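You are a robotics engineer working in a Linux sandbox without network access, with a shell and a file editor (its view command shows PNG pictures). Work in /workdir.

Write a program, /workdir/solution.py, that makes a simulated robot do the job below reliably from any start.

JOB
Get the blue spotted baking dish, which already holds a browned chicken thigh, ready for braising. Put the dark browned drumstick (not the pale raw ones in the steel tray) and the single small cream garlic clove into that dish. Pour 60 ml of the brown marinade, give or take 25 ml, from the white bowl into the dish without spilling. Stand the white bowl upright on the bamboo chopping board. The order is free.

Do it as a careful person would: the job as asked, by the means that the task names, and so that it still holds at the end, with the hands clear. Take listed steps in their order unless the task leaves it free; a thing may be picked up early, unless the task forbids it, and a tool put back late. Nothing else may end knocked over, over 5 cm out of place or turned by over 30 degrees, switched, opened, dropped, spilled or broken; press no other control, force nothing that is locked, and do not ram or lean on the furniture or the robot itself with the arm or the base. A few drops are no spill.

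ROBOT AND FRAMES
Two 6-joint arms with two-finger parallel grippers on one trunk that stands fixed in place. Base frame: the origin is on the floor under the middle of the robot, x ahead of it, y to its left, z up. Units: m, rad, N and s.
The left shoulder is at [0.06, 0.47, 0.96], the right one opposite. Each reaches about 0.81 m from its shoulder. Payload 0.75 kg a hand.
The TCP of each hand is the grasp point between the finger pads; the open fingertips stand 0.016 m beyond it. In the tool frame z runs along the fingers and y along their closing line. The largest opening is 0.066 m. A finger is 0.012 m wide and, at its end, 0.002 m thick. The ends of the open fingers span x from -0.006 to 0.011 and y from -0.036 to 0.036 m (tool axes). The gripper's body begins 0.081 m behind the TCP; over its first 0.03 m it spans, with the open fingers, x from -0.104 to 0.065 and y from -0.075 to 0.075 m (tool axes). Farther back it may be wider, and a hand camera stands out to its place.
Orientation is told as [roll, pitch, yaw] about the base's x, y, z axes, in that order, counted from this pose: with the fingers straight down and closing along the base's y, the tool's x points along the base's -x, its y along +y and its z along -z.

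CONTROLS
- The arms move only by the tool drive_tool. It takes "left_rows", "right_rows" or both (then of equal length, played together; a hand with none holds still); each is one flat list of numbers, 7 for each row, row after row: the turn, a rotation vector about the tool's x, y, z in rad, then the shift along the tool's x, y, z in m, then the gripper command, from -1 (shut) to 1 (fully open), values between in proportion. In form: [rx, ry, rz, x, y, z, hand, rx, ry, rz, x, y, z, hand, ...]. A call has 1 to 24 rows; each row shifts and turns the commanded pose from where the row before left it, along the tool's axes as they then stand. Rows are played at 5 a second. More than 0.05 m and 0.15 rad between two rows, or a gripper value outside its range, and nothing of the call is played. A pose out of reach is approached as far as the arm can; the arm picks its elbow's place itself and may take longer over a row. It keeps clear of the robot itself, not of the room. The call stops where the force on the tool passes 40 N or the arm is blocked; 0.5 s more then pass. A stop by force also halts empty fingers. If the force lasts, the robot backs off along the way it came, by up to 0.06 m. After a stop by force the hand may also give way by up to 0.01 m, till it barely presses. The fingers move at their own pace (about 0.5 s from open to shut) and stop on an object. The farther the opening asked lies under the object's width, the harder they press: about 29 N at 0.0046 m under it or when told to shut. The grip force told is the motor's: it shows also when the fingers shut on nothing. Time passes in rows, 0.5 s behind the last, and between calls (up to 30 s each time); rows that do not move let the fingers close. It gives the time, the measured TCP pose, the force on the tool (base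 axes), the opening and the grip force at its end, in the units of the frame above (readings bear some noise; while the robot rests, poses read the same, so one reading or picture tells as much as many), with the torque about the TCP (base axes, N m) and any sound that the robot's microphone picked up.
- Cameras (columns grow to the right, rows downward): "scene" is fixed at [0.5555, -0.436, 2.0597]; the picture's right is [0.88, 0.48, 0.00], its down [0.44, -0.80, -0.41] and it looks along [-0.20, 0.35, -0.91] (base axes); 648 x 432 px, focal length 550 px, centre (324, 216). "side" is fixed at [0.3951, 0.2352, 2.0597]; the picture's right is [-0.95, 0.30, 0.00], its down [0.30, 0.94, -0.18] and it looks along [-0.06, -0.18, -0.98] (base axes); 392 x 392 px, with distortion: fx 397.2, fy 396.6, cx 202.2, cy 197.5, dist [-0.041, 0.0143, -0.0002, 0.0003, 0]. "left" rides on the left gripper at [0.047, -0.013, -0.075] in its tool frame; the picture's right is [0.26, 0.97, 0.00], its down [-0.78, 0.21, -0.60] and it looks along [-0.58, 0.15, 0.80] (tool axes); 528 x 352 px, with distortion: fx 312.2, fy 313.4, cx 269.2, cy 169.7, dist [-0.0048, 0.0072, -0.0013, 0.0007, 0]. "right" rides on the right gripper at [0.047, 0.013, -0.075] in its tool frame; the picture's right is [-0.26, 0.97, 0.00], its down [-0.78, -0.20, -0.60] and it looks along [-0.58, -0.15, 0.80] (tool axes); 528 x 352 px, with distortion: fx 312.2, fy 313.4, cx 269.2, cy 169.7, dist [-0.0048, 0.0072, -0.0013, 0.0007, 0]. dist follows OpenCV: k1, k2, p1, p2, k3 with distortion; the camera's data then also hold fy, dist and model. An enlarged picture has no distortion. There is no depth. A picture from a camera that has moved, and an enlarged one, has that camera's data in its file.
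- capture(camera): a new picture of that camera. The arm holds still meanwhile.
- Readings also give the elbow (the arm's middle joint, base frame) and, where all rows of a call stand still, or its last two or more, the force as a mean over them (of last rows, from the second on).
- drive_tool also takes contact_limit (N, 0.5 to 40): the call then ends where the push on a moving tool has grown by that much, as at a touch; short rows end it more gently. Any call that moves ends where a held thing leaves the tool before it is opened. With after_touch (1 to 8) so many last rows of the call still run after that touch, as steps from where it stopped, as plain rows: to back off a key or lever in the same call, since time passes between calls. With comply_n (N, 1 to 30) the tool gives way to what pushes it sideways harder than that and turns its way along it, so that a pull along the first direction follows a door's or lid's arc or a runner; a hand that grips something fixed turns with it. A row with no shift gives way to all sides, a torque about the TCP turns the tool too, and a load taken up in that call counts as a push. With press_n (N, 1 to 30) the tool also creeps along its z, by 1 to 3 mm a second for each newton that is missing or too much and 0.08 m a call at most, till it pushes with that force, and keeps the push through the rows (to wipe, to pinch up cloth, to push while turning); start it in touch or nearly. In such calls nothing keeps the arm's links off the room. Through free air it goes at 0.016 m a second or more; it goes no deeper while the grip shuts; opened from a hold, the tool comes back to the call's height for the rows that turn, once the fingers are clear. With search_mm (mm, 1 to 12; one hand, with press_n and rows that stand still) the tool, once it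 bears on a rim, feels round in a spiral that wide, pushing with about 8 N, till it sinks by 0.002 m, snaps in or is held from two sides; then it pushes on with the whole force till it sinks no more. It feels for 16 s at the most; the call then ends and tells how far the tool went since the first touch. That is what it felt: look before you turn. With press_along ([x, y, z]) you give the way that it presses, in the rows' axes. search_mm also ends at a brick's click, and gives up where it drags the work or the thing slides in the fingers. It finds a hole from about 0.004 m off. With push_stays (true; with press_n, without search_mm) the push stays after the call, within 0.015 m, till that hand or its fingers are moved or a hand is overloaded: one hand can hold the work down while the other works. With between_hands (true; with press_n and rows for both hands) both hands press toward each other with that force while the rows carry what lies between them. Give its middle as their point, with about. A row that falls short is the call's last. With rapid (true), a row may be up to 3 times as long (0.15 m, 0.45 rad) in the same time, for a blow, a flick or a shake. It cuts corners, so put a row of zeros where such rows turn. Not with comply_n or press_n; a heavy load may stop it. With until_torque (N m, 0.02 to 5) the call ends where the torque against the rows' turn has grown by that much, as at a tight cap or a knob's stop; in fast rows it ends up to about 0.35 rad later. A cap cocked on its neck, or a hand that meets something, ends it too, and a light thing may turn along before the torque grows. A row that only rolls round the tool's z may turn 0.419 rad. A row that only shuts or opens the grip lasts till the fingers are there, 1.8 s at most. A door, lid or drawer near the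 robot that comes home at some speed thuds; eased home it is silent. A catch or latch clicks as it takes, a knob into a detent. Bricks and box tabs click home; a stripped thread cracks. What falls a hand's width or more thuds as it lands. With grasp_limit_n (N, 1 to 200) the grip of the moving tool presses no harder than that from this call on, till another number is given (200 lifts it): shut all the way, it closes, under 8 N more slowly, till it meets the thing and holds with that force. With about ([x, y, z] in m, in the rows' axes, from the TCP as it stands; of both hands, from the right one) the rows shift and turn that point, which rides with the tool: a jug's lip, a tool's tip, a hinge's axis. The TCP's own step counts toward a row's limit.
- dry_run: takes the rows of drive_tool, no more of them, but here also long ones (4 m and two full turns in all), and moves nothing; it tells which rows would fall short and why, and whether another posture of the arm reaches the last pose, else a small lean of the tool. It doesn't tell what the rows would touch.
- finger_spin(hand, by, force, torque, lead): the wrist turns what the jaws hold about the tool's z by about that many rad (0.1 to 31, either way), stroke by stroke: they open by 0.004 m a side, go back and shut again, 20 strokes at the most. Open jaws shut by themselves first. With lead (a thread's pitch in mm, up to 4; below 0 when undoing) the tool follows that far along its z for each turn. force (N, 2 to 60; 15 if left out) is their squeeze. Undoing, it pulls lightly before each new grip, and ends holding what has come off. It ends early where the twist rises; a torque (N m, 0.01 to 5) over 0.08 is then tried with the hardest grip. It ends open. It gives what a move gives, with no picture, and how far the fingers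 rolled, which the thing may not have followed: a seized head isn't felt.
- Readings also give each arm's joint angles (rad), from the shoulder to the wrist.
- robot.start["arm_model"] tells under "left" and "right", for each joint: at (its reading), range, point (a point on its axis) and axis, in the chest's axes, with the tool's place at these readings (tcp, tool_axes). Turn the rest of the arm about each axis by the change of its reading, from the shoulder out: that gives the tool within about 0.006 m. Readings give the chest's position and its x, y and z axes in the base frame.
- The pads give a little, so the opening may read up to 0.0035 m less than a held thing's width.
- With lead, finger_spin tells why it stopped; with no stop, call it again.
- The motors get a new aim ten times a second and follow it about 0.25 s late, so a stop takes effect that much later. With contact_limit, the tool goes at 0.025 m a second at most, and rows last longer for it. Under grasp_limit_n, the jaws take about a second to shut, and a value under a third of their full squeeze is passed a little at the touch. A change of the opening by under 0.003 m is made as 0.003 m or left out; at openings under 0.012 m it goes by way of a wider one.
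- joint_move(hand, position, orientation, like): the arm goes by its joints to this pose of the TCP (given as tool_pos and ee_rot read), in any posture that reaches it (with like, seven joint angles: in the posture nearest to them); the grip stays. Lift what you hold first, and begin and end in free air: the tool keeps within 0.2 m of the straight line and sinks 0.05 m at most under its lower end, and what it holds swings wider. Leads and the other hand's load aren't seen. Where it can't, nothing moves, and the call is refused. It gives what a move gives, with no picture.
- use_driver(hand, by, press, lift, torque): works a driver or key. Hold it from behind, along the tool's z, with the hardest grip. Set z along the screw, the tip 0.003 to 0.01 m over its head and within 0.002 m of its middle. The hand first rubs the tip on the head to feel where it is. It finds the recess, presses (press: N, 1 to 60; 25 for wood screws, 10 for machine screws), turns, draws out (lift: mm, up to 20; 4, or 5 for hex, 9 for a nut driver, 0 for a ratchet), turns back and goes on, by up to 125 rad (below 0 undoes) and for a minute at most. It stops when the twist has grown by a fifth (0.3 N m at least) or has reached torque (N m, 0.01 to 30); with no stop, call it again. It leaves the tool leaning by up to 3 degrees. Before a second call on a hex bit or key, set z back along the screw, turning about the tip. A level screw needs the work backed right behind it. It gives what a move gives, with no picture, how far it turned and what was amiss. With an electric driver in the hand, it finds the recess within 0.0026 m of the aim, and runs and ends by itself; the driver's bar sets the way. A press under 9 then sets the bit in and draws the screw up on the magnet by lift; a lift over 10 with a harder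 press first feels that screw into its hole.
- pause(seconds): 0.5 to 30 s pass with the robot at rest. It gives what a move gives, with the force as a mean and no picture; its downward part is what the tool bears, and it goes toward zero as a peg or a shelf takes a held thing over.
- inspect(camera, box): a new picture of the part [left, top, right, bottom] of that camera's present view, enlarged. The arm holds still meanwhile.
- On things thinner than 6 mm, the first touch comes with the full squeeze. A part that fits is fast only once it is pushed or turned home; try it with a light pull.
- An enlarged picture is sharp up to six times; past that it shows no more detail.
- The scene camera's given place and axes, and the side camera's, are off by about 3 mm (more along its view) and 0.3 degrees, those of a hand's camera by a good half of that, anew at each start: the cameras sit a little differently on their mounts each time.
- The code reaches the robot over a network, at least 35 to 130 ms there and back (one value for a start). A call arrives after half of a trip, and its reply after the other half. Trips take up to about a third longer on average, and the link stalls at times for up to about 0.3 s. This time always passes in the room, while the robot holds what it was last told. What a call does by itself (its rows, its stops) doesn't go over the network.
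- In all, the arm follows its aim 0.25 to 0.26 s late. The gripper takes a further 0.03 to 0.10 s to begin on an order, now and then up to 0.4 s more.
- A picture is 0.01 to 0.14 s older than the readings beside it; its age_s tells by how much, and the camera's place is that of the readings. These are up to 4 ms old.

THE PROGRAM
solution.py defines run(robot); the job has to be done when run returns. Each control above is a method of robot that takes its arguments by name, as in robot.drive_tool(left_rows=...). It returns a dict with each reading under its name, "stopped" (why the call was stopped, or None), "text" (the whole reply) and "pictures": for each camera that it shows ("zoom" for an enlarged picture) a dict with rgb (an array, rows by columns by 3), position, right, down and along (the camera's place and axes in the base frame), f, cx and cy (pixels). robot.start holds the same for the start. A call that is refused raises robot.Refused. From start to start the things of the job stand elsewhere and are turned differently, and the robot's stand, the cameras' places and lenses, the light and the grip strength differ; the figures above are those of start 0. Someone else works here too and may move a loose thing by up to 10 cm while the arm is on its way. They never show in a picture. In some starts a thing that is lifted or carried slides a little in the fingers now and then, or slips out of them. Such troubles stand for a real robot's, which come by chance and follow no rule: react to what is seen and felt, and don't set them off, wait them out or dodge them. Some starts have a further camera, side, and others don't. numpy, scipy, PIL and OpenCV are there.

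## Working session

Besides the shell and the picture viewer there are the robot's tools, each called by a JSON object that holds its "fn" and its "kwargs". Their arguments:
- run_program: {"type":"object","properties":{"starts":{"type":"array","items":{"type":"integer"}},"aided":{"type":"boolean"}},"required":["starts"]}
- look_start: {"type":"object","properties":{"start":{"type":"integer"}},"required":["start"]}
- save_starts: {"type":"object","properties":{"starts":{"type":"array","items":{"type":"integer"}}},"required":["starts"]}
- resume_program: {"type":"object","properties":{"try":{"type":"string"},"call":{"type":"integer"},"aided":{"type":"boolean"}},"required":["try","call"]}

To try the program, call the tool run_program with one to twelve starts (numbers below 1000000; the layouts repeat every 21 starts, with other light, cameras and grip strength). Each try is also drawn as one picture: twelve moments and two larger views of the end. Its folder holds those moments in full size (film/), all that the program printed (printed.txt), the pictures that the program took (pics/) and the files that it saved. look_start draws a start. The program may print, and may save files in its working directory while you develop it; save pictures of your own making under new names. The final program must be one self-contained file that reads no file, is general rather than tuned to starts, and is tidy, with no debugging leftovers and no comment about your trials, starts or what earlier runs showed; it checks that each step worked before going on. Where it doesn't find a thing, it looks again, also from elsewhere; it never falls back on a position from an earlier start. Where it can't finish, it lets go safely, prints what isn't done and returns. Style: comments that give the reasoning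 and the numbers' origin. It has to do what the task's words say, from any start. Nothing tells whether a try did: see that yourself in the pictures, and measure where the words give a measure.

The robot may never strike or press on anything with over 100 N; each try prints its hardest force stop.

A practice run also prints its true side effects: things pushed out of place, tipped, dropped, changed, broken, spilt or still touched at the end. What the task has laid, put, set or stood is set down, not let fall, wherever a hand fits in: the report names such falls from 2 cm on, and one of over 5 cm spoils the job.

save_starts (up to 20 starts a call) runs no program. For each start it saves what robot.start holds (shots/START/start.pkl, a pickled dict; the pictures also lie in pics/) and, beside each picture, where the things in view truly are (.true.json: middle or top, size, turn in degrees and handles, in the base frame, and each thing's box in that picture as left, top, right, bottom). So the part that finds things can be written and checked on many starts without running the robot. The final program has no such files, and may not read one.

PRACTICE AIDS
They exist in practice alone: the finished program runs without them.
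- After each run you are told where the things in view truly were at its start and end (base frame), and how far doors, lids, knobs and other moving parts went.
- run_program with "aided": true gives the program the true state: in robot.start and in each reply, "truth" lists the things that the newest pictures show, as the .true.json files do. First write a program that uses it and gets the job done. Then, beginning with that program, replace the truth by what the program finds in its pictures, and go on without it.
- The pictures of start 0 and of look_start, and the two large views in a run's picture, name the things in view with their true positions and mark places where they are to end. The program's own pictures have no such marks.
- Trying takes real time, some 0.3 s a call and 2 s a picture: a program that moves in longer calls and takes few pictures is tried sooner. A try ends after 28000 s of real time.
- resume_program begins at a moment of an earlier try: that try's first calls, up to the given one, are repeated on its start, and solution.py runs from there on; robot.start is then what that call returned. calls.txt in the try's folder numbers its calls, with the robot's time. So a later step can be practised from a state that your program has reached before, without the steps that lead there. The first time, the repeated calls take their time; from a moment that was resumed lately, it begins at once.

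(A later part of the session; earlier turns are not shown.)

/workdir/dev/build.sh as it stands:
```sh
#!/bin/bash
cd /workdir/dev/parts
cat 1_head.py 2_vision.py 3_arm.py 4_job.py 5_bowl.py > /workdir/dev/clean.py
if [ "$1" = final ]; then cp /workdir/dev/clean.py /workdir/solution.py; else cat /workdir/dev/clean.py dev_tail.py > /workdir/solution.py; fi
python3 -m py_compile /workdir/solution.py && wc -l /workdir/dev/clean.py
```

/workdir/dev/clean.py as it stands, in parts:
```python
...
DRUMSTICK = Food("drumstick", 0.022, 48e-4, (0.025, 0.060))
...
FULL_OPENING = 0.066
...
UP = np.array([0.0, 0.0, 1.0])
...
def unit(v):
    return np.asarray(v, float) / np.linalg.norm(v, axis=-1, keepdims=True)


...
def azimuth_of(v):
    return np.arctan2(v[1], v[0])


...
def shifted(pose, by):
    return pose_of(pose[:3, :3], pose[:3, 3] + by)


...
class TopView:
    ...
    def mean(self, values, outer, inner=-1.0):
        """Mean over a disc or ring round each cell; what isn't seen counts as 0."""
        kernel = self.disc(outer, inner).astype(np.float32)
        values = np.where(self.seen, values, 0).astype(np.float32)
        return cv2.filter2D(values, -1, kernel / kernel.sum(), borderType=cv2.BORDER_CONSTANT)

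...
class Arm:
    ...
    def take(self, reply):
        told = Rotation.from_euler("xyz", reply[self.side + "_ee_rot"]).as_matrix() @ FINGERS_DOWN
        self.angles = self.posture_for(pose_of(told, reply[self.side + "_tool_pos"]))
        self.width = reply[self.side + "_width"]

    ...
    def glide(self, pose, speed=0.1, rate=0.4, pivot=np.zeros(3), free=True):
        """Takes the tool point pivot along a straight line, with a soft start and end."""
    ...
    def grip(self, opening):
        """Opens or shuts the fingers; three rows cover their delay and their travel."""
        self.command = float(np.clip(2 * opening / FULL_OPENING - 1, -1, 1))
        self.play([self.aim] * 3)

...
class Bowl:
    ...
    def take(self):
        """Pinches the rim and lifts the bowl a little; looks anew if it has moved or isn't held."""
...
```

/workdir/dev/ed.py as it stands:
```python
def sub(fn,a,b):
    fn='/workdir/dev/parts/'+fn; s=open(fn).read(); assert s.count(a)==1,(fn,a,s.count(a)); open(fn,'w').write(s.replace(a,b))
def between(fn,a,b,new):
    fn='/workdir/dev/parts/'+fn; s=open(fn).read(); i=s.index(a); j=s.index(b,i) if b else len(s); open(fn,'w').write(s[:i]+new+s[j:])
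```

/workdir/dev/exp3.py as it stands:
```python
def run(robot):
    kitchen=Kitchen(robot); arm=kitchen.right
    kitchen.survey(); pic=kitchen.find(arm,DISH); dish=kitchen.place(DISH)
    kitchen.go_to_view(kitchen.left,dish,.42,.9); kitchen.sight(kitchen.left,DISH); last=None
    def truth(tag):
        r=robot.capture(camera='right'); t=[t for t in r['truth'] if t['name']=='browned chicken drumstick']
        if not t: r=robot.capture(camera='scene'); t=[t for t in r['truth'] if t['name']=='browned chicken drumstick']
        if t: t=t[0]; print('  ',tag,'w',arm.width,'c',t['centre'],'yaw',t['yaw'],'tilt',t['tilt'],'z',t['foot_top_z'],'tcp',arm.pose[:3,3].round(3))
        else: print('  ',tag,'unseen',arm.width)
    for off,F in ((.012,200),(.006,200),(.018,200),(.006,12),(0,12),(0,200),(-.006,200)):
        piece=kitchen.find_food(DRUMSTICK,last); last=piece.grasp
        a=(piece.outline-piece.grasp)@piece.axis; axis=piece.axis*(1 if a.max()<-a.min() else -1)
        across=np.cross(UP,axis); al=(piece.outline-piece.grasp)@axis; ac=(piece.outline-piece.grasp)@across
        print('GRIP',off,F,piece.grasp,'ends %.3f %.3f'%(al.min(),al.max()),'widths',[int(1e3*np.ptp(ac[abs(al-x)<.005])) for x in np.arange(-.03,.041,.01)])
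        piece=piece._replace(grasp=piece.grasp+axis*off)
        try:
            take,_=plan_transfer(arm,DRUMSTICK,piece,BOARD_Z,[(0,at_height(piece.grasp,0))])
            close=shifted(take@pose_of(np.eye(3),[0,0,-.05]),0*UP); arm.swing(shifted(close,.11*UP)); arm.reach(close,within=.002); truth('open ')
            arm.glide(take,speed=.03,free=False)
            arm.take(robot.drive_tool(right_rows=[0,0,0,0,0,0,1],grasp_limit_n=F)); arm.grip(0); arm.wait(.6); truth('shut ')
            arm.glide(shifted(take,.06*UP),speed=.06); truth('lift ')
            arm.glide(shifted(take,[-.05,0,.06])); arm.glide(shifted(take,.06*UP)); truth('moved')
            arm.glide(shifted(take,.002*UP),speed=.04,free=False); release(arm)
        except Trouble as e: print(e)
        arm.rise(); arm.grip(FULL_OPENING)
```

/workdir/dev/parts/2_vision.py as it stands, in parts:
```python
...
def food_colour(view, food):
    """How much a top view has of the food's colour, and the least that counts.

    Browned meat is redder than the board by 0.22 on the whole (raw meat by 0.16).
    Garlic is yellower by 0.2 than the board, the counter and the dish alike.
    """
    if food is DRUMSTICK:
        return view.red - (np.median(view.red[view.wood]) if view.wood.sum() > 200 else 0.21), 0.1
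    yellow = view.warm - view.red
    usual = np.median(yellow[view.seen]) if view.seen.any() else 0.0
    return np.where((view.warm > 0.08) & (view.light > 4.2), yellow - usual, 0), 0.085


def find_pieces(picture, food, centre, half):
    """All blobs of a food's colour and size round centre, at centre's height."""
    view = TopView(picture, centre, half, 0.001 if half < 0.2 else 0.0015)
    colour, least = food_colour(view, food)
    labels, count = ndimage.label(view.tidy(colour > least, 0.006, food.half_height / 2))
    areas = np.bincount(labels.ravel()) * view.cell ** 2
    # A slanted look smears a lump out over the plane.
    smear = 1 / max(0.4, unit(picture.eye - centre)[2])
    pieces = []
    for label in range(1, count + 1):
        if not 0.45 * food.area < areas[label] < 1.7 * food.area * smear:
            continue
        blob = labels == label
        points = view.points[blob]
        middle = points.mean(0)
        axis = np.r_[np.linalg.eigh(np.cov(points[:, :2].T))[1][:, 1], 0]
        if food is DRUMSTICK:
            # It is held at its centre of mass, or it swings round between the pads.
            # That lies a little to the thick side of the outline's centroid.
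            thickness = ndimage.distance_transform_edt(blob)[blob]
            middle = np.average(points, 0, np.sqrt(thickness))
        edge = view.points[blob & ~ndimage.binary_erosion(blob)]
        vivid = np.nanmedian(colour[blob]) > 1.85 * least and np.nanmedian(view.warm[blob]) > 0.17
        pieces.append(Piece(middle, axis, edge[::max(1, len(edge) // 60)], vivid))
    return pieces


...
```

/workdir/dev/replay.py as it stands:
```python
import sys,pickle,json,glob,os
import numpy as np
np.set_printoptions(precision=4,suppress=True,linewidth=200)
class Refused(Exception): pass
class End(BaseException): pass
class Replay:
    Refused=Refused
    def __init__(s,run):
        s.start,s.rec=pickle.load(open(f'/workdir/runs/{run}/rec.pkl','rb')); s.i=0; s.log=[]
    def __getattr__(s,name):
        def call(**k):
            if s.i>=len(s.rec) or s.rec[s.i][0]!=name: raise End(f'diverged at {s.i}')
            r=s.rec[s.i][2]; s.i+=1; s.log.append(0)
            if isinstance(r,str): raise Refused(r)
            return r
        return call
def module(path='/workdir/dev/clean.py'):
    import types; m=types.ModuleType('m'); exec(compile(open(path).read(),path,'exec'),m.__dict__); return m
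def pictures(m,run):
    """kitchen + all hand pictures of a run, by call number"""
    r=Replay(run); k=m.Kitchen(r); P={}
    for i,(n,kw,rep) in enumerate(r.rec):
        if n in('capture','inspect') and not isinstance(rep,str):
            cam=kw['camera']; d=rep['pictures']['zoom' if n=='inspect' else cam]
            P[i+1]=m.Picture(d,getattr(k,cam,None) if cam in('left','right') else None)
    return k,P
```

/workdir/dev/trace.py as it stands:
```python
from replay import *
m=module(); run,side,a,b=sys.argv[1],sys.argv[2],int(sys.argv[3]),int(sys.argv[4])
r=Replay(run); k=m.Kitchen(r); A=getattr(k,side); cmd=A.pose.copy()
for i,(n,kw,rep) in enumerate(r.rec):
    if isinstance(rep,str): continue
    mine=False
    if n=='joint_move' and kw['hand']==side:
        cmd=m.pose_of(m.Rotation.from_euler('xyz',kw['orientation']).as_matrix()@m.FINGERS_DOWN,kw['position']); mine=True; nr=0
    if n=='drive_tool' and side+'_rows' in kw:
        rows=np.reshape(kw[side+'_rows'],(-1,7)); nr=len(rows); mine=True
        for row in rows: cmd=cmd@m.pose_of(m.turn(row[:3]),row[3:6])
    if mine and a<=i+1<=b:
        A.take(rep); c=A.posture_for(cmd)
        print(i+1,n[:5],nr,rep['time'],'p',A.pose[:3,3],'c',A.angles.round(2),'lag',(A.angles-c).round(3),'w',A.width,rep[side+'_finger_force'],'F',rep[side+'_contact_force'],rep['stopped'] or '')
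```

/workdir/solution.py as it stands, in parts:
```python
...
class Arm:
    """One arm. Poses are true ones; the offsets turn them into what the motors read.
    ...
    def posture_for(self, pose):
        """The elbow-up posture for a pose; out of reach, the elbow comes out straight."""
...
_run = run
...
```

```bash
cd /workdir/dev; python3 - <<'E'
from ed import *
between('2_vision.py','''        if food is DRUMSTICK:
            # It is held at its centre''','''        edge = view.points[blob & ~''','''        if food is DRUMSTICK:
            middle, axis = drumstick_grasp(points, axis, ndimage.distance_transform_edt(blob)[blob])
''')
sub('2_vision.py','def find_pieces(','''def drumstick_grasp(points, axis, thickness):
    """Where to hold a drumstick, and the direction of the meat there, away from the bone.

    Far from its centre of mass it swings round between the pads; but that centre lies on the
    taper, where they would squeeze it out. The taper ends 0.01 m further on.
    """
    centre = np.average(points, 0, np.sqrt(thickness))
    axis = axis * np.sign((centre - points.mean(0)) @ axis)
    across = np.cross(UP, axis)
    along, aside = (points - centre) @ axis - 0.01, (points - centre) @ across
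    near = np.abs(along) < 0.015
    slope, beside = np.polyfit(along[near], aside[near], 1)
    return centre + 0.01 * axis + beside * across, unit(axis + slope * across)


def find_pieces(''')
s=open('exp3.py').read()
s=s.replace("((.012,200),(.006,200),(.018,200),(.006,12),(0,12),(0,200),(-.006,200))","((0,200),(.005,200),(-.005,200),(0,200),(0,16),(-.005,16))")
s=s.replace("'widths',[int(1e3*np.ptp(ac[abs(al-x)<.005])) for x in np.arange(-.03,.041,.01)])","'axis',np.degrees(azimuth_of(piece.axis)).round(1))")
s=s.replace("arm.glide(shifted(take,.002*UP),speed=.04","arm.glide(shifted(take,[-.005,0,.002]),speed=.04").replace("print('  ',tag,'w',arm.width,","print('  ',tag,'w',arm.width,[r for n,k,r in robot.log if n=='drive_tool'][-1]['right_finger_force'],")
open('exp3.py','w').write(s)
E
./build.sh; cat clean.py exp3.py parts/dev_tail.py > ../solution.py; python3 -m py_compile ../solution.py
```

```text
1419 /workdir/dev/clean.py
```

{"fn": "run_program", "kwargs": {"starts": [8,18], "aided": true}}

```text
start 8: the program ran to its end; ended at 194 s after 151 calls; force stops 0; side effects: none; picture: runs/014_start8/film.png
truly, at the start (base frame, m): browned chicken drumstick middle [0.53, -0.291, 0.94], turned -90.0 degrees; spotted baking dish middle [0.4, -0.1, 0.939], turned -105.0 degrees; garlic clove middle [0.37, -0.3, 0.924], turned -90.0 degrees; marinade bowl middle [0.373, 0.33, 0.934], turned -51.0 degrees; chopping board top [0.46, -0.13, 0.918], turned -90.0 degrees; browned chicken thigh middle [0.384, -0.061, 0.946], turned -90.0 degrees; bamboo chopping board middle [0.465, -0.132, 0.914], turned -92.0 degrees; oven temperature dial middle [0.243, 0.452, 0.806], turned to 0.0 degrees (shut 0.0, open 260.0); hob four zone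 key middle [0.579, 0.49, 0.906], slid to -0.0 (shut 0.0, open 0.002); hob three zone key middle [0.579, 0.53, 0.906], slid to -0.0 (shut 0.0, open 0.002); hob two zone key middle [0.579, 0.57, 0.906], slid to -0.0 (shut 0.0, open 0.002); hob one zone key middle [0.579, 0.61, 0.906], slid to -0.0 (shut 0.0, open 0.002); rice cup middle [0.35, -0.56, 0.926], turned -90.0 degrees; hob plus key middle [0.579, 0.67, 0.906], slid to -0.0 (shut 0.0, open 0.002); hob minus key middle [0.579, 0.71, 0.906], slid to -0.0 (shut 0.0, open 0.002)
truly, at the end (base frame, m): browned chicken drumstick middle [0.551, -0.297, 0.94], turned -93.0 degrees; spotted baking dish middle [0.4, -0.1, 0.939], turned -105.0 degrees; garlic clove middle [0.37, -0.3, 0.924], turned -90.0 degrees; marinade bowl middle [0.373, 0.33, 0.934], turned -51.0 degrees; chopping board top [0.46, -0.13, 0.918], turned -90.0 degrees; glass measuring jug middle [0.73, -0.313, 0.961], turned 67.0 degrees; bamboo chopping board middle [0.465, -0.132, 0.914], turned -92.0 degrees; peppermint tea box middle [0.701, -0.124, 0.964], turned -92.0 degrees; browned chicken thigh middle [0.384, -0.061, 0.946], turned -90.0 degrees; ginger tea box middle [0.765, -0.126, 0.964], turned -92.0 degrees; rice cup middle [0.35, -0.56, 0.926], turned -90.0 degrees; hibiscus tea box middle [0.705, -0.067, 0.942], turned -92.0 degrees; tin lid middle [0.712, -0.002, 0.966], turned -90.0 degrees; cocoa box middle [0.827, -0.101, 0.967], turned -92.0 degrees; herb jar middle [0.772, -0.046, 0.957], turned -90.0 degrees; black tea tin middle [0.712, -0.002, 0.937], turned -90.0 degrees
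truly, parts that move: oven temperature dial turns from 0 (shut) to 260 (open) degrees: 0 at the start, 0 to 0 on the way, 0 at the end; hob four zone key slides from 0 (shut) to 2 (open) mm: -0 at the start, -0 to -0 on the way, -0 at the end; hob three zone key slides from 0 (shut) to 2 (open) mm: -0 at the start, -0 to -0 on the way, -0 at the end; hob two zone key slides from 0 (shut) to 2 (open) mm: -0 at the start, -0 to -0 on the way, -0 at the end; hob one zone key slides from 0 (shut) to 2 (open) mm: -0 at the start, -0 to -0 on the way, -0 at the end; hob plus key slides from 0 (shut) to 2 (open) mm: -0 at the start, -0 to -0 on the way, -0 at the end; hob minus key slides from 0 (shut) to 2 (open) mm: -0 at the start, -0 to -0 on the way, -0 at the end

start 18: the program ran to its end; ended at 156 s after 122 calls; force stops 0; side effects: none; picture: runs/014_start18/film.png
truly, at the start (base frame, m): browned chicken drumstick middle [0.53, -0.241, 0.94], turned -90.0 degrees; spotted baking dish middle [0.4, -0.05, 0.939], turned -105.0 degrees; garlic clove middle [0.37, -0.25, 0.924], turned -90.0 degrees; marinade bowl middle [0.393, 0.362, 0.934], turned 66.0 degrees; chopping board top [0.46, -0.08, 0.918], turned -90.0 degrees; browned chicken thigh middle [0.384, -0.01, 0.946], turned -90.0 degrees; bamboo chopping board middle [0.465, -0.081, 0.914], turned -92.0 degrees; oven temperature dial middle [0.243, 0.502, 0.806], turned to 0.0 degrees (shut 0.0, open 260.0); hob four zone key middle [0.579, 0.54, 0.906], slid to -0.0 (shut 0.0, open 0.002); hob three zone key middle [0.579, 0.58, 0.906], slid to -0.0 (shut 0.0, open 0.002); hob two zone key middle [0.579, 0.62, 0.906], slid to -0.0 (shut 0.0, open 0.002); hob one zone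 key middle [0.579, 0.66, 0.906], slid to -0.0 (shut 0.0, open 0.002); rice cup middle [0.35, -0.51, 0.926], turned -90.0 degrees; marinated chicken thigh middle [0.609, 0.269, 0.919]
truly, at the end (base frame, m): browned chicken drumstick middle [0.553, -0.203, 0.94], turned -60.0 degrees; spotted baking dish middle [0.4, -0.05, 0.939], turned -105.0 degrees; garlic clove middle [0.37, -0.25, 0.924], turned -90.0 degrees; marinade bowl middle [0.393, 0.362, 0.934], turned 66.0 degrees; chopping board top [0.46, -0.08, 0.918], turned -90.0 degrees; bamboo chopping board middle [0.465, -0.081, 0.914], turned -91.0 degrees; glass measuring jug middle [0.73, -0.262, 0.961], turned 67.0 degrees; peppermint tea box middle [0.701, -0.074, 0.964], turned -92.0 degrees; ginger tea box middle [0.765, -0.075, 0.964], turned -92.0 degrees; browned chicken thigh middle [0.384, -0.01, 0.946], turned -90.0 degrees; hibiscus tea box middle [0.705, -0.017, 0.942], turned -92.0 degrees; rice cup middle [0.35, -0.51, 0.926], turned -90.0 degrees; tin lid middle [0.712, 0.048, 0.966], turned -90.0 degrees; herb jar middle [0.772, 0.004, 0.957], turned -90.0 degrees; black tea tin middle [0.712, 0.048, 0.937], turned -90.0 degrees; bamboo tea caddy middle [0.762, 0.013, 0.938], turned -92.0 degrees
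truly, parts that move: oven temperature dial turns from 0 (shut) to 260 (open) degrees: 0 at the start, 0 to 0 on the way, 0 at the end; hob four zone key slides from 0 (shut) to 2 (open) mm: -0 at the start, -0 to -0 on the way, -0 at the end; hob three zone key slides from 0 (shut) to 2 (open) mm: -0 at the start, -0 to -0 on the way, -0 at the end; hob two zone key slides from 0 (shut) to 2 (open) mm: -0 at the start, -0 to -0 on the way, -0 at the end; hob one zone key slides from 0 (shut) to 2 (open) mm: -0 at the start, -0 to -0 on the way, -0 at the end
CRASH
```

```bash
cd /workdir; for s in 8 18; do grep -v "sight" runs/014_start$s/log.txt | sed 's/  */ /g; s/ z \[[^]]*\]//' | grep -v "^ File\|~~\|^^^" | cut -c1-130; done
```

```text
GRIP 0 200 [ 0.5553 -0.2848 0.94 ] ends -0.089 0.044 axis 44.5
 open w 0.0659 0.0 c [0.53, -0.291, 0.94] yaw -90.0 tilt 0 tcp [ 0.549 -0.292 0.988]
 shut w 0.0456 18.9 c [0.53, -0.29, 0.94] yaw -94.0 tilt 13 tcp [ 0.555 -0.284 0.947]
 lift w 0.0449 16.9 c [0.533, -0.287, 0.975] yaw -94.0 tilt 32 tcp [ 0.555 -0.284 0.998]
 moved w 0.0449 17.4 c [0.532, -0.288, 0.981] yaw -94.0 tilt 33 tcp [ 0.554 -0.285 1.004]
GRIP 0.005 200 [ 0.5645 -0.2795 0.94 ] ends -0.090 0.045 axis 40.9
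 open w 0.0659 0.1 c [0.539, -0.285, 0.94] yaw -94.0 tilt 0 tcp [ 0.558 -0.285 0.991]
 shut w 0.0464 19.3 c [0.539, -0.286, 0.939] yaw -94.0 tilt 11 tcp [ 0.568 -0.276 0.947]
 lift w 0.046 19.4 c [0.538, -0.286, 0.985] yaw -95.0 tilt 12 tcp [ 0.568 -0.276 0.995]
 moved w 0.046 19.2 c [0.537, -0.285, 0.994] yaw -95.0 tilt 15 tcp [ 0.566 -0.275 1.007]
GRIP -0.005 200 [ 0.5636 -0.2845 0.94 ] ends -0.090 0.046 axis 43.0
 open w 0.0659 0.0 c [0.539, -0.291, 0.94] yaw -92.0 tilt 0 tcp [ 0.55 -0.299 0.987]
 shut w 0.0456 18.9 c [0.538, -0.289, 0.94] yaw -96.0 tilt 13 tcp [ 0.56 -0.288 0.946]
 lift w 0.0452 19.0 c [0.54, -0.289, 0.976] yaw -95.0 tilt 28 tcp [ 0.559 -0.289 0.996]
 moved w 0.0452 18.6 c [0.542, -0.286, 0.986] yaw -96.0 tilt 30 tcp [ 0.56 -0.287 1.007]
GRIP 0 200 [ 0.5655 -0.2858 0.94 ] ends -0.089 0.047 axis 41.3
 open w 0.0659 0.0 c [0.54, -0.292, 0.94] yaw -94.0 tilt 0 tcp [ 0.556 -0.296 0.987]
 shut w 0.046 19.6 c [0.542, -0.293, 0.939] yaw -93.0 tilt 12 tcp [ 0.566 -0.286 0.941]
 lift w 0.046 19.8 c [0.54, -0.293, 0.995] yaw -93.0 tilt 12 tcp [ 0.564 -0.286 0.996]
 moved w 0.046 18.6 c [0.54, -0.292, 1.001] yaw -93.0 tilt 12 tcp [ 0.564 -0.284 1.004]
GRIP 0 16 [ 0.5678 -0.2907 0.94 ] ends -0.090 0.046 axis 44.0
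 open w 0.0659 0.0 c [0.543, -0.298, 0.94] yaw -91.0 tilt 0 tcp [ 0.558 -0.3 0.986]
 shut w 0.0464 15.7 c [0.543, -0.297, 0.939] yaw -92.0 tilt 12 tcp [ 0.569 -0.289 0.948]
 lift w 0.046 14.3 c [0.548, -0.291, 0.969] yaw -92.0 tilt 36 tcp [ 0.568 -0.29 0.998]
 moved w 0.046 14.2 c [0.548, -0.292, 0.973] yaw -91.0 tilt 42 tcp [ 0.565 -0.293 1.006]
GRIP -0.005 16 [ 0.5725 -0.2917 0.94 ] ends -0.092 0.045 axis 43.1
 open w 0.0659 0.1 c [0.547, -0.299, 0.94] yaw -91.0 tilt 0 tcp [ 0.559 -0.306 0.986]
 shut w 0.046 15.8 c [0.546, -0.296, 0.94] yaw -95.0 tilt 12 tcp [ 0.568 -0.292 0.949]
 lift w 0.0456 14.6 c [0.549, -0.296, 0.967] yaw -94.0 tilt 33 tcp [ 0.567 -0.296 0.994]
 moved w 0.0456 14.4 c [0.554, -0.291, 0.98] yaw -92.0 tilt 42 tcp [ 0.568 -0.295 1.011]
calls 151 time 193.8 cpu 2.076747445
GRIP 0 200 [ 0.5526 -0.2248 0.94 ] ends -0.091 0.047 axis 44.5
 open w 0.0661 0.2 c [0.53, -0.241, 0.94] yaw -90.0 tilt 0 tcp [ 0.54 -0.237 0.985]
 shut w 0.0448 28.9 c [0.531, -0.24, 0.939] yaw -91.0 tilt 12 tcp [ 0.552 -0.224 0.941]
 lift w 0.0448 28.0 c [0.528, -0.243, 0.992] yaw -92.0 tilt 11 tcp [ 0.55 -0.226 0.992]
 moved w 0.0448 28.1 c [0.529, -0.242, 1.001] yaw -91.0 tilt 12 tcp [ 0.551 -0.225 1.001]
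GRIP 0.005 200 [ 0.549 -0.2259 0.94 ] ends -0.092 0.047 axis 47.0
 open w 0.0657 0.0 c [0.529, -0.245, 0.94] yaw -88.0 tilt 0 tcp [ 0.541 -0.235 0.987]
 shut w 0.0448 28.5 c [0.524, -0.244, 0.94] yaw -86.0 tilt 7 tcp [ 0.551 -0.22 0.94 ]
 lift w 0.0448 28.6 c [0.526, -0.248, 0.996] yaw -86.0 tilt 9 tcp [ 0.553 -0.223 0.997]
 moved w 0.0448 28.6 c [0.524, -0.247, 0.995] yaw -87.0 tilt 9 tcp [ 0.55 -0.222 0.998]
GRIP -0.005 200 [ 0.5443 -0.2281 0.94 ] ends -0.090 0.047 axis 50.8
 open w 0.0657 0.0 c [0.524, -0.248, 0.94] yaw -85.0 tilt 0 tcp [ 0.532 -0.243 0.985]
 shut w 0.0448 27.6 c [0.522, -0.246, 0.94] yaw -87.0 tilt 13 tcp [ 0.541 -0.231 0.942]
 lift w 0.0445 26.4 c [0.523, -0.246, 0.98] yaw -88.0 tilt 25 tcp [ 0.541 -0.232 0.995]
 moved w 0.0445 25.7 c [0.521, -0.245, 0.988] yaw -87.0 tilt 27 tcp [ 0.539 -0.231 1.004]
GRIP 0 200 [ 0.544 -0.2272 0.94 ] ends -0.091 0.047 axis 49.4
 open w 0.0657 0.0 c [0.524, -0.248, 0.94] yaw -85.0 tilt 0 tcp [ 0.534 -0.237 0.985]
 shut w 0.0445 29.5 c [0.522, -0.246, 0.94] yaw -89.0 tilt 5 tcp [ 0.547 -0.226 0.951]
 STOPPED 101 stopped in row 4 (right hand): the held thing left the tool; the commanded pose is now the measured one [-0.3, 0.0, -
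the right arm was stopped: stopped in row 4 (right hand): the held thing left the tool; the commanded pose is now the measured one
GRIP 0 16 [ 0.5425 -0.2236 0.94 ] ends -0.091 0.047 axis 45.5
 open w 0.0654 0.0 c [0.523, -0.242, 0.94] yaw -90.0 tilt 0 tcp [ 0.533 -0.234 0.984]
 shut w 0.0452 15.2 c [0.522, -0.238, 0.94] yaw -94.0 tilt 13 tcp [ 0.542 -0.225 0.947]
 lift w 0.0445 14.7 c [0.528, -0.228, 0.971] yaw -93.0 tilt 39 tcp [ 0.542 -0.222 0.998]
 moved w 0.0441 13.9 c [0.531, -0.225, 0.98] yaw -90.0 tilt 49 tcp [ 0.54 -0.224 1.009]
 STOPPED 121 stopped in row 8 (right hand): the held thing left the tool; the commanded pose is now the measured one [0.8, 0.2, 0.
the right arm was stopped: stopped in row 8 (right hand): the held thing left the tool; the commanded pose is now the measured one
 STOPPED 122 stopped in row 3 (right hand): the held thing left the tool; the commanded pose is now the measured one [-0.3, 0.2, 0
Traceback (most recent call last):
<run_path>.Trouble: the right arm was stopped: stopped in row 3 (right hand): the held thing left the tool; the commanded pose is 
calls 122 time 156.2 cpu 1.913338168
```

```bash
cd /workdir/dev; python3 trace.py 014_start18 right 20 102 | sed 's/c \[[^]]*\] lag/lag/' | grep -B2 "w 0.04[0-9]* [12]" | grep -A2 "w 0.06" | grep -v "^--" | head -18 | cut -c1-150; python3 - <<'E'
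s=open('exp3.py').read()
s=s.replace("((0,200),(.005,200),(-.005,200),(0,200),(0,16),(-.005,16))","((.006,200),(-.055,200),(.01,200),(-.04,200),(.006,15),(-.055,15),(-.068,200))")
s=s.replace("        piece=piece._replace(grasp=piece.grasp+axis*off)\n","""        if off>-.02: piece=piece._replace(grasp=piece.grasp+axis*off)
        else:
            near=abs(al-off)<.016; x,y=al[near]-off,ac[near]; p=np.polyfit(x,y,1); up=y>np.polyval(p,x)
            p=(np.polyfit(x[up],y[up],1)+np.polyfit(x[~up],y[~up],1))/2
            piece=piece._replace(grasp=piece.grasp+axis*off+across*p[1],axis=unit(axis+p[0]*across)); print('   neck',p)
""")
s=s.replace("arm.glide(take,speed=.03,free=False)","take=shifted(take,-.003*UP); arm.glide(take,speed=.03,free=False); arm.glide(take,free=False); print('   at',(arm.pose-take)[:3,3],take[2,3])")
s=s.replace("except Trouble as e: print(e)","except Trouble as e: print(e); arm.grip(FULL_OPENING)")
open('exp3.py','w').write(s)
E
cat clean.py exp3.py parts/dev_tail.py > ../solution.py; python3 -m py_compile ../solution.py
```

```text
27 drive 9 25.0 p [ 0.5528 -0.2306  0.9423] lag [-0.002  0.007  0.004 -0.002  0.004  0.006] w 0.0661 0.1 F [-5.3, -2.9, 2.7] 
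28 drive 1 25.7 p [ 0.5528 -0.2305  0.9422] lag [-0.002  0.007  0.004 -0.002  0.004  0.006] w 0.0661 0.1 F [-4.5, -3.6, 2.7] 
29 drive 3 27.1 p [ 0.553  -0.2295  0.9422] lag [-0.001  0.007  0.006  0.    -0.002  0.004] w 0.0448 28.9 F [6.4, 2.1, 7.0] 
32 drive 5 29.9 p [ 0.5515 -0.2329  0.9938] lag [ 0.002  0.046  0.018  0.003 -0.006 -0.002] w 0.0448 28.0 F [0.3, -0.3, -9.2] 
50 drive 9 56.4 p [ 0.5519 -0.2264  0.945 ] lag [-0.001  0.003  0.004 -0.003  0.005  0.007] w 0.0657 0.1 F [-1.1, -1.8, 4.3] 
51 drive 1 57.1 p [ 0.552  -0.2263  0.9438] lag [-0.001  0.005  0.006 -0.003  0.002  0.007] w 0.0657 0.1 F [-3.5, -3.0, 2.6] 
52 drive 3 58.5 p [ 0.5513 -0.2259  0.9417] lag [-0.001  0.009  0.004  0.001  0.006  0.003] w 0.0448 28.5 F [-8.9, -4.4, 1.2] 
55 drive 5 61.2 p [ 0.5544 -0.2299  0.9989] lag [ 0.001  0.052  0.007  0.002  0.003 -0.006] w 0.0448 28.6 F [-1.5, -0.3, -9.1] 
73 drive 9 87.8 p [ 0.5427 -0.2383  0.9457] lag [-0.002  0.004  0.004 -0.004 -0.     0.004] w 0.0657 0.1 F [1.4, 0.7, 6.1] 
74 drive 1 88.6 p [ 0.5426 -0.2382  0.9455] lag [-0.002  0.004  0.005 -0.004 -0.001  0.004] w 0.0657 0.1 F [1.5, 0.0, 5.4] 
75 drive 3 90.0 p [ 0.5423 -0.2375  0.9441] lag [-0.001  0.007  0.006 -0.001 -0.003  0.003] w 0.0448 27.6 F [-4.5, -2.4, 2.2] 
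78 drive 5 92.7 p [ 0.5427 -0.2397  0.9968] lag [-0.     0.046  0.019 -0.003 -0.006  0.001] w 0.0445 26.4 F [0.9, -0.8, -8.7] 
96 drive 9 119.6 p [ 0.5476 -0.2334  0.9536] lag [-0.004  0.005 -0.002  0.001  0.006 -0.004] w 0.0657 0.0 F [3.6, 1.5, 6.1] 
97 drive 1 120.3 p [ 0.5477 -0.2335  0.9525] lag [-0.005  0.008 -0.002  0.001  0.006 -0.005] w 0.0657 0.0 F [-0.9, -1.9, 3.0] 
98 drive 3 121.7 p [ 0.5477 -0.2331  0.9525] lag [-0.004  0.008 -0.003 -0.     0.006 -0.   ] w 0.0445 29.5 F [-6.9, -4.5, 2.7] 
```

{"fn": "run_program", "kwargs": {"starts": [8,10], "aided": true}}

```text
start 8: the program ran to its end; ended at 197 s after 163 calls; force stops 0; side effects: none; picture: runs/015_start8/film.png
truly, at the start (base frame, m): browned chicken drumstick middle [0.53, -0.291, 0.94], turned -90.0 degrees; spotted baking dish middle [0.4, -0.1, 0.939], turned -105.0 degrees; garlic clove middle [0.37, -0.3, 0.924], turned -90.0 degrees; marinade bowl middle [0.373, 0.33, 0.934], turned -51.0 degrees; chopping board top [0.46, -0.13, 0.918], turned -90.0 degrees; browned chicken thigh middle [0.384, -0.061, 0.946], turned -90.0 degrees; bamboo chopping board middle [0.465, -0.132, 0.914], turned -92.0 degrees; oven temperature dial middle [0.243, 0.452, 0.806], turned to 0.0 degrees (shut 0.0, open 260.0); hob four zone key middle [0.579, 0.49, 0.906], slid to -0.0 (shut 0.0, open 0.002); hob three zone key middle [0.579, 0.53, 0.906], slid to -0.0 (shut 0.0, open 0.002); hob two zone key middle [0.579, 0.57, 0.906], slid to -0.0 (shut 0.0, open 0.002); hob one zone key middle [0.579, 0.61, 0.906], slid to -0.0 (shut 0.0, open 0.002); rice cup middle [0.35, -0.56, 0.926], turned -90.0 degrees; hob plus key middle [0.579, 0.67, 0.906], slid to -0.0 (shut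 0.0, open 0.002); hob minus key middle [0.579, 0.71, 0.906], slid to -0.0 (shut 0.0, open 0.002)
truly, at the end (base frame, m): browned chicken drumstick middle [0.507, -0.308, 0.94], turned -102.0 degrees; spotted baking dish middle [0.4, -0.1, 0.939], turned -105.0 degrees; garlic clove middle [0.37, -0.3, 0.924], turned -90.0 degrees; marinade bowl middle [0.373, 0.33, 0.934], turned -51.0 degrees; chopping board top [0.46, -0.13, 0.918], turned -90.0 degrees; bamboo chopping board middle [0.465, -0.132, 0.914], turned -92.0 degrees; rice cup middle [0.35, -0.56, 0.926], turned -90.0 degrees; glass measuring jug middle [0.73, -0.313, 0.961], turned 67.0 degrees; browned chicken thigh middle [0.384, -0.061, 0.946], turned -90.0 degrees; peppermint tea box middle [0.701, -0.124, 0.964], turned -92.0 degrees; lime middle [0.659, -0.595, 0.929], turned -92.0 degrees; ginger tea box middle [0.765, -0.126, 0.964], turned -92.0 degrees; hibiscus tea box middle [0.705, -0.067, 0.942], turned -92.0 degrees; lime middle [0.637, -0.633, 0.93], turned -92.0 degrees; red onion middle [0.726, -0.611, 0.933], turned -90.0 degrees; copper wire basket middle [0.693, -0.644, 0.95], turned -90.0 degrees
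truly, parts that move: oven temperature dial turns from 0 (shut) to 260 (open) degrees: 0 at the start, 0 to 0 on the way, 0 at the end; hob four zone key slides from 0 (shut) to 2 (open) mm: -0 at the start, -0 to -0 on the way, -0 at the end; hob three zone key slides from 0 (shut) to 2 (open) mm: -0 at the start, -0 to -0 on the way, -0 at the end; hob two zone key slides from 0 (shut) to 2 (open) mm: -0 at the start, -0 to -0 on the way, -0 at the end; hob one zone key slides from 0 (shut) to 2 (open) mm: -0 at the start, -0 to -0 on the way, -0 at the end; hob plus key slides from 0 (shut) to 2 (open) mm: -0 at the start, -0 to -0 on the way, -0 at the end; hob minus key slides from 0 (shut) to 2 (open) mm: -0 at the start, -0 to -0 on the way, -0 at the end

start 10: the program ran to its end; ended at 198 s after 166 calls; force stops 0; side effects: none; picture: runs/015_start10/film.png
truly, at the start (base frame, m): browned chicken drumstick middle [0.53, -0.291, 0.94], turned -90.0 degrees; spotted baking dish middle [0.4, -0.1, 0.939], turned -105.0 degrees; garlic clove middle [0.37, -0.3, 0.924], turned -90.0 degrees; marinade bowl middle [0.419, 0.292, 0.934], turned 41.0 degrees; chopping board top [0.46, -0.13, 0.918], turned -90.0 degrees; browned chicken thigh middle [0.384, -0.06, 0.946], turned -90.0 degrees; bamboo chopping board middle [0.465, -0.131, 0.914], turned -92.0 degrees; hob four zone key middle [0.579, 0.49, 0.906], slid to -0.0 (shut 0.0, open 0.002); hob three zone key middle [0.579, 0.53, 0.906], slid to -0.0 (shut 0.0, open 0.002); hob two zone key middle [0.579, 0.57, 0.906], slid to -0.0 (shut 0.0, open 0.002); rice cup middle [0.35, -0.56, 0.926], turned -90.0 degrees; hob one zone key middle [0.579, 0.61, 0.906], slid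 to -0.0 (shut 0.0, open 0.002); hob plus key middle [0.579, 0.67, 0.906], slid to -0.0 (shut 0.0, open 0.002); hob minus key middle [0.579, 0.71, 0.906], slid to -0.0 (shut 0.0, open 0.002)
truly, at the end (base frame, m): browned chicken drumstick middle [0.512, -0.307, 0.94], turned -74.0 degrees; spotted baking dish middle [0.4, -0.1, 0.939], turned -105.0 degrees; garlic clove middle [0.37, -0.3, 0.924], turned -90.0 degrees; marinade bowl middle [0.419, 0.292, 0.934], turned 41.0 degrees; chopping board top [0.46, -0.13, 0.918], turned -90.0 degrees; bamboo chopping board middle [0.465, -0.131, 0.914], turned -91.0 degrees; rice cup middle [0.35, -0.56, 0.926], turned -90.0 degrees; glass measuring jug middle [0.73, -0.312, 0.961], turned 67.0 degrees; browned chicken thigh middle [0.384, -0.06, 0.946], turned -90.0 degrees; peppermint tea box middle [0.701, -0.124, 0.964], turned -92.0 degrees; lime middle [0.659, -0.595, 0.929], turned -92.0 degrees; ginger tea box middle [0.765, -0.125, 0.964], turned -92.0 degrees; hibiscus tea box middle [0.705, -0.067, 0.942], turned -92.0 degrees; copper wire basket middle [0.693, -0.644, 0.95], turned -90.0 degrees; white deep plate middle [0.693, -0.644, 0.918], turned -90.0 degrees; tin lid middle [0.712, -0.002, 0.966], turned -90.0 degrees
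truly, parts that move: hob four zone key slides from 0 (shut) to 2 (open) mm: -0 at the start, -0 to -0 on the way, -0 at the end; hob three zone key slides from 0 (shut) to 2 (open) mm: -0 at the start, -0 to -0 on the way, -0 at the end; hob two zone key slides from 0 (shut) to 2 (open) mm: -0 at the start, -0 to -0 on the way, -0 at the end; hob one zone key slides from 0 (shut) to 2 (open) mm: -0 at the start, -0 to -0 on the way, -0 at the end; hob plus key slides from 0 (shut) to 2 (open) mm: -0 at the start, -0 to -0 on the way, -0 at the end; hob minus key slides from 0 (shut) to 2 (open) mm: -0 at the start, -0 to -0 on the way, -0 at the end
```

```bash
cd /workdir; for s in 8 10; do grep -v "sight" runs/015_start$s/log.txt | sed 's/  */ /g; s/ z \[[^]]*\]//' | grep -v "^ File\|~~\|^^^\|open\|neck" | cut -c1-110; done
```

```text
GRIP 0.006 200 [ 0.5556 -0.2837 0.94 ] ends -0.090 0.047 axis 44.2
 at [0.0001 0.0004 0.0119] 0.935
 shut w 0.0472 17.8 c [0.53, -0.291, 0.94] yaw -91.0 tilt 2 tcp [ 0.56 -0.278 0.947]
 lift w 0.046 20.4 c [0.531, -0.291, 0.972] yaw -90.0 tilt 24 tcp [ 0.559 -0.279 0.996]
 moved w 0.046 19.9 c [0.532, -0.293, 0.979] yaw -90.0 tilt 25 tcp [ 0.56 -0.281 1.003]
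GRIP -0.055 200 [ 0.553 -0.2882 0.94 ] ends -0.091 0.047 axis 45.3
 at [0.0016 0.0003 0.0062] 0.935
 shut w 0.0172 21.0 c [0.536, -0.297, 0.945] yaw -98.0 tilt 11 tcp [ 0.504 -0.317 0.939]
 lift w 0.0172 21.2 c [0.534, -0.296, 0.996] yaw -98.0 tilt 12 tcp [ 0.502 -0.316 0.991]
 moved w 0.0172 20.9 c [0.535, -0.297, 1.004] yaw -99.0 tilt 12 tcp [ 0.503 -0.316 0.999]
GRIP 0.01 200 [ 0.5582 -0.2944 0.94 ] ends -0.089 0.044 axis 38.0
 at [0.0012 0.0005 0.0035] 0.935
 shut w 0.0456 19.0 c [0.535, -0.301, 0.94] yaw -96.0 tilt 8 tcp [ 0.569 -0.288 0.938]
 lift w 0.0452 18.4 c [0.536, -0.302, 0.972] yaw -90.0 tilt 40 tcp [ 0.568 -0.289 0.993]
 moved w 0.0452 17.5 c [0.532, -0.303, 0.971] yaw -91.0 tilt 39 tcp [ 0.565 -0.29 0.991]
GRIP -0.04 200 [ 0.5501 -0.3006 0.94 ] ends -0.090 0.046 axis 38.6
the right arm can't follow that way
GRIP 0.006 15 [ 0.5502 -0.3013 0.94 ] ends -0.090 0.047 axis 39.8
 at [-0.0015 -0.0008 0.0013] 0.935
 shut w 0.046 11.0 c [0.527, -0.31, 0.94] yaw -91.0 tilt 6 tcp [ 0.554 -0.299 0.935]
 lift w 0.0433 11.8 c [0.524, -0.308, 0.983] yaw -90.0 tilt 44 tcp [ 0.555 -0.298 0.988]
 moved w 0.0433 11.7 c [0.524, -0.306, 0.992] yaw -90.0 tilt 45 tcp [ 0.555 -0.296 0.998]
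GRIP -0.055 15 [ 0.5483 -0.3057 0.94 ] ends -0.089 0.046 axis 40.7
 at [-0.0008 0.0011 0.0071] 0.935
 shut w 0.0199 13.0 c [0.531, -0.315, 0.942] yaw -110.0 tilt 6 tcp [ 0.495 -0.327 0.942]
 lift w 0.0199 13.1 c [0.525, -0.317, 0.968] yaw -112.0 tilt 39 tcp [ 0.495 -0.328 0.992]
 moved w 0.0199 13.4 c [0.524, -0.315, 0.979] yaw -112.0 tilt 40 tcp [ 0.493 -0.327 1.003]
GRIP -0.068 200 [ 0.5503 -0.3156 0.94 ] ends -0.089 0.047 axis 24.7
 at [-0. -0.0001 0.0023] 0.935
 shut w 0.0175 20.6 c [0.514, -0.308, 0.944] yaw -102.0 tilt 10 tcp [ 0.481 -0.326 0.938]
 lift w 0.0175 20.6 c [0.514, -0.308, 0.998] yaw -102.0 tilt 12 tcp [ 0.48 -0.326 0.994]
 moved w 0.0175 21.6 c [0.513, -0.31, 1.002] yaw -102.0 tilt 13 tcp [ 0.48 -0.327 0.998]
calls 163 time 197.2 cpu 2.037885422
GRIP 0.006 200 [ 0.5588 -0.288 0.94 ] ends -0.089 0.047 axis 44.3
 at [-0.0015 0.0018 0.0073] 0.935
 shut w 0.0461 20.9 c [0.53, -0.291, 0.941] yaw -90.0 tilt 12 tcp [ 0.562 -0.281 0.943]
 lift w 0.0461 20.8 c [0.532, -0.294, 0.991] yaw -90.0 tilt 12 tcp [ 0.564 -0.284 0.993]
 moved w 0.0461 20.6 c [0.53, -0.293, 1.0] yaw -90.0 tilt 12 tcp [ 0.562 -0.284 1.003]
GRIP -0.055 200 [ 0.5553 -0.2881 0.94 ] ends -0.089 0.046 axis 49.6
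 at [ 0.0023 -0.0001 0.0067] 0.935
 shut w 0.0191 23.2 c [0.545, -0.307, 0.942] yaw -104.0 tilt 7 tcp [ 0.516 -0.325 0.941]
 lift w 0.0191 23.5 c [0.54, -0.305, 0.976] yaw -106.0 tilt 24 tcp [ 0.512 -0.323 0.991]
 moved w 0.0191 23.0 c [0.54, -0.307, 0.987] yaw -107.0 tilt 26 tcp [ 0.512 -0.325 1.003]
GRIP 0.01 200 [ 0.5673 -0.301 0.94 ] ends -0.091 0.047 axis 29.3
 at [-0.0013 0.0003 0.0077] 0.935
 shut w 0.0461 20.1 c [0.538, -0.3, 0.94] yaw -105.0 tilt 10 tcp [ 0.575 -0.295 0.943]
 lift w 0.0461 19.7 c [0.538, -0.3, 0.988] yaw -105.0 tilt 9 tcp [ 0.576 -0.295 0.99 ]
 moved w 0.0461 20.4 c [0.536, -0.301, 0.997] yaw -105.0 tilt 10 tcp [ 0.573 -0.297 1. ]
GRIP -0.04 200 [ 0.5639 -0.3036 0.94 ] ends -0.091 0.047 axis 33.8
the right arm can't follow that way
GRIP 0.006 15 [ 0.5636 -0.3035 0.94 ] ends -0.091 0.047 axis 33.7
 at [ 0.0003 -0.0002 0.0032] 0.935
 shut w 0.0468 11.7 c [0.536, -0.306, 0.939] yaw -97.0 tilt 6 tcp [ 0.568 -0.3 0.937]
 lift w 0.0464 12.7 c [0.537, -0.306, 0.975] yaw -91.0 tilt 45 tcp [ 0.567 -0.301 0.994]
 moved w 0.0461 12.5 c [0.541, -0.304, 0.979] yaw -89.0 tilt 53 tcp [ 0.57 -0.301 1.002]
GRIP -0.055 15 [ 0.5594 -0.3079 0.94 ] ends -0.090 0.047 axis 38.1
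 at [-0. 0. -0.0015] 0.935
 shut w 0.018 13.4 c [0.527, -0.302, 0.941] yaw -75.0 tilt 2 tcp [ 0.509 -0.334 0.933]
 lift w 0.018 12.9 c [0.528, -0.299, 0.996] yaw -76.0 tilt 15 tcp [ 0.511 -0.332 0.993]
 moved w 0.018 12.6 c [0.526, -0.301, 0.993] yaw -77.0 tilt 15 tcp [ 0.508 -0.333 0.99 ]
GRIP -0.068 200 [ 0.5491 -0.2896 0.94 ] ends -0.090 0.046 axis 58.2
 at [0.0025 0.0003 0.0034] 0.935
 shut w 0.0187 22.9 c [0.522, -0.306, 0.943] yaw -74.0 tilt 8 tcp [ 0.505 -0.339 0.939]
 lift w 0.0184 23.4 c [0.519, -0.307, 0.987] yaw -76.0 tilt 23 tcp [ 0.501 -0.34 0.993]
 moved w 0.0187 23.0 c [0.516, -0.307, 0.99] yaw -76.0 tilt 24 tcp [ 0.499 -0.34 0.998]
calls 166 time 198.0 cpu 2.2537479190000003
```

```bash
cd /workdir/dev; cat > t14.py <<'E'
from replay import *
run=sys.argv[1]; a,b=int(sys.argv[2]),int(sys.argv[3]); m=module(f'/workdir/runs/{run}/solution.py'); r=Replay(run)
f=m.Arm.follow; sw=m.Arm.swing; out=sys.stdout
def follow(self,poses,free=True):
    q=self.angles; L=self.lags.copy(); f(self,poses,free); w=self.posture_for(poses[-1])-self.offsets
    if a<=r.i<=b: print(r.i,free,'move',((w-q)*1e3).round(0),'lags',(L[:,1:3].T*1e3).round(0).tolist(),'got',((self.angles-self.aim)*1e3).round(0),'err',((self.angles-w)*1e3).round(0),((self.pose-poses[-1])[:3,3]*1e3).round(1),file=out)
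m.Arm.follow=follow; sys.stdout=open('/dev/null','w')
try: m._run(r)
except End: pass
E
python3 t14.py 015_start8 18 56 | sed 's/\. / /g; s/  */ /g'
```

```text
22 True move [ 2 -41 434 5 -397 -48.] lags [[5.0, 35.0], [-4.0, 15.0]] got [-2 24 0 -1 1 2.] err [ 3 19 4 10 1 -4.] [ -1.9 3.1 -11 ]
23 True move [ -3 -19 -4 -10 -1 4.] lags [[24.0, 35.0], [0.0, 15.0]] got [ 4 44 13 -2 -1 -0.] err [-1 9 -1 -8 -2 5.] [ 1.6 -1.9 -4.4]
24 True move [ 1 -9 1 8 2 -5.] lags [[24.0, 44.0], [0.0, 13.0]] got [ 2 42 10 -8 -2 7.] err [-2 -2 -4 -7 -0 5.] [ 1.5 -1.9 2 ]
25 True move [ 2 2 4 7 0 -5.] lags [[24.0, 42.0], [0.0, 13.0]] got [ 0 40 -2 -5 -2 4.] err [-2 -2 -3 3 0 -3.] [ 0.6 -0.1 2.1]Traceback (most recent call last):
  File "/workdir/dev/t14.py", line 8, in <module>
    try: m._run(r)
         ~~~~~~^^^
  File "/workdir/runs/015_start8/solution.py", line 1442, in run
    close=shifted(take@pose_of(np.eye(3),[0,0,-.05]),0*UP); arm.swing(shifted(close,.11*UP)); arm.reach(close,within=.002); truth('open ')
                                                                                                                            ~~~~~^^^^^^^^^
  File "/workdir/runs/015_start8/solution.py", line 1428, in truth
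    if t: t=t[0]; print('  ',tag,'w',arm.width,[r for n,k,r in robot.log if n=='drive_tool'][-1]['right_finger_force'],'c',t['centre'],'yaw',t['yaw'],'tilt',t['tilt'],'z',t['foot_top_z'],'tcp',arm.pose[:3,3].round(3))
                                                      ^^^^^
TypeError: cannot unpack non-iterable int object
```

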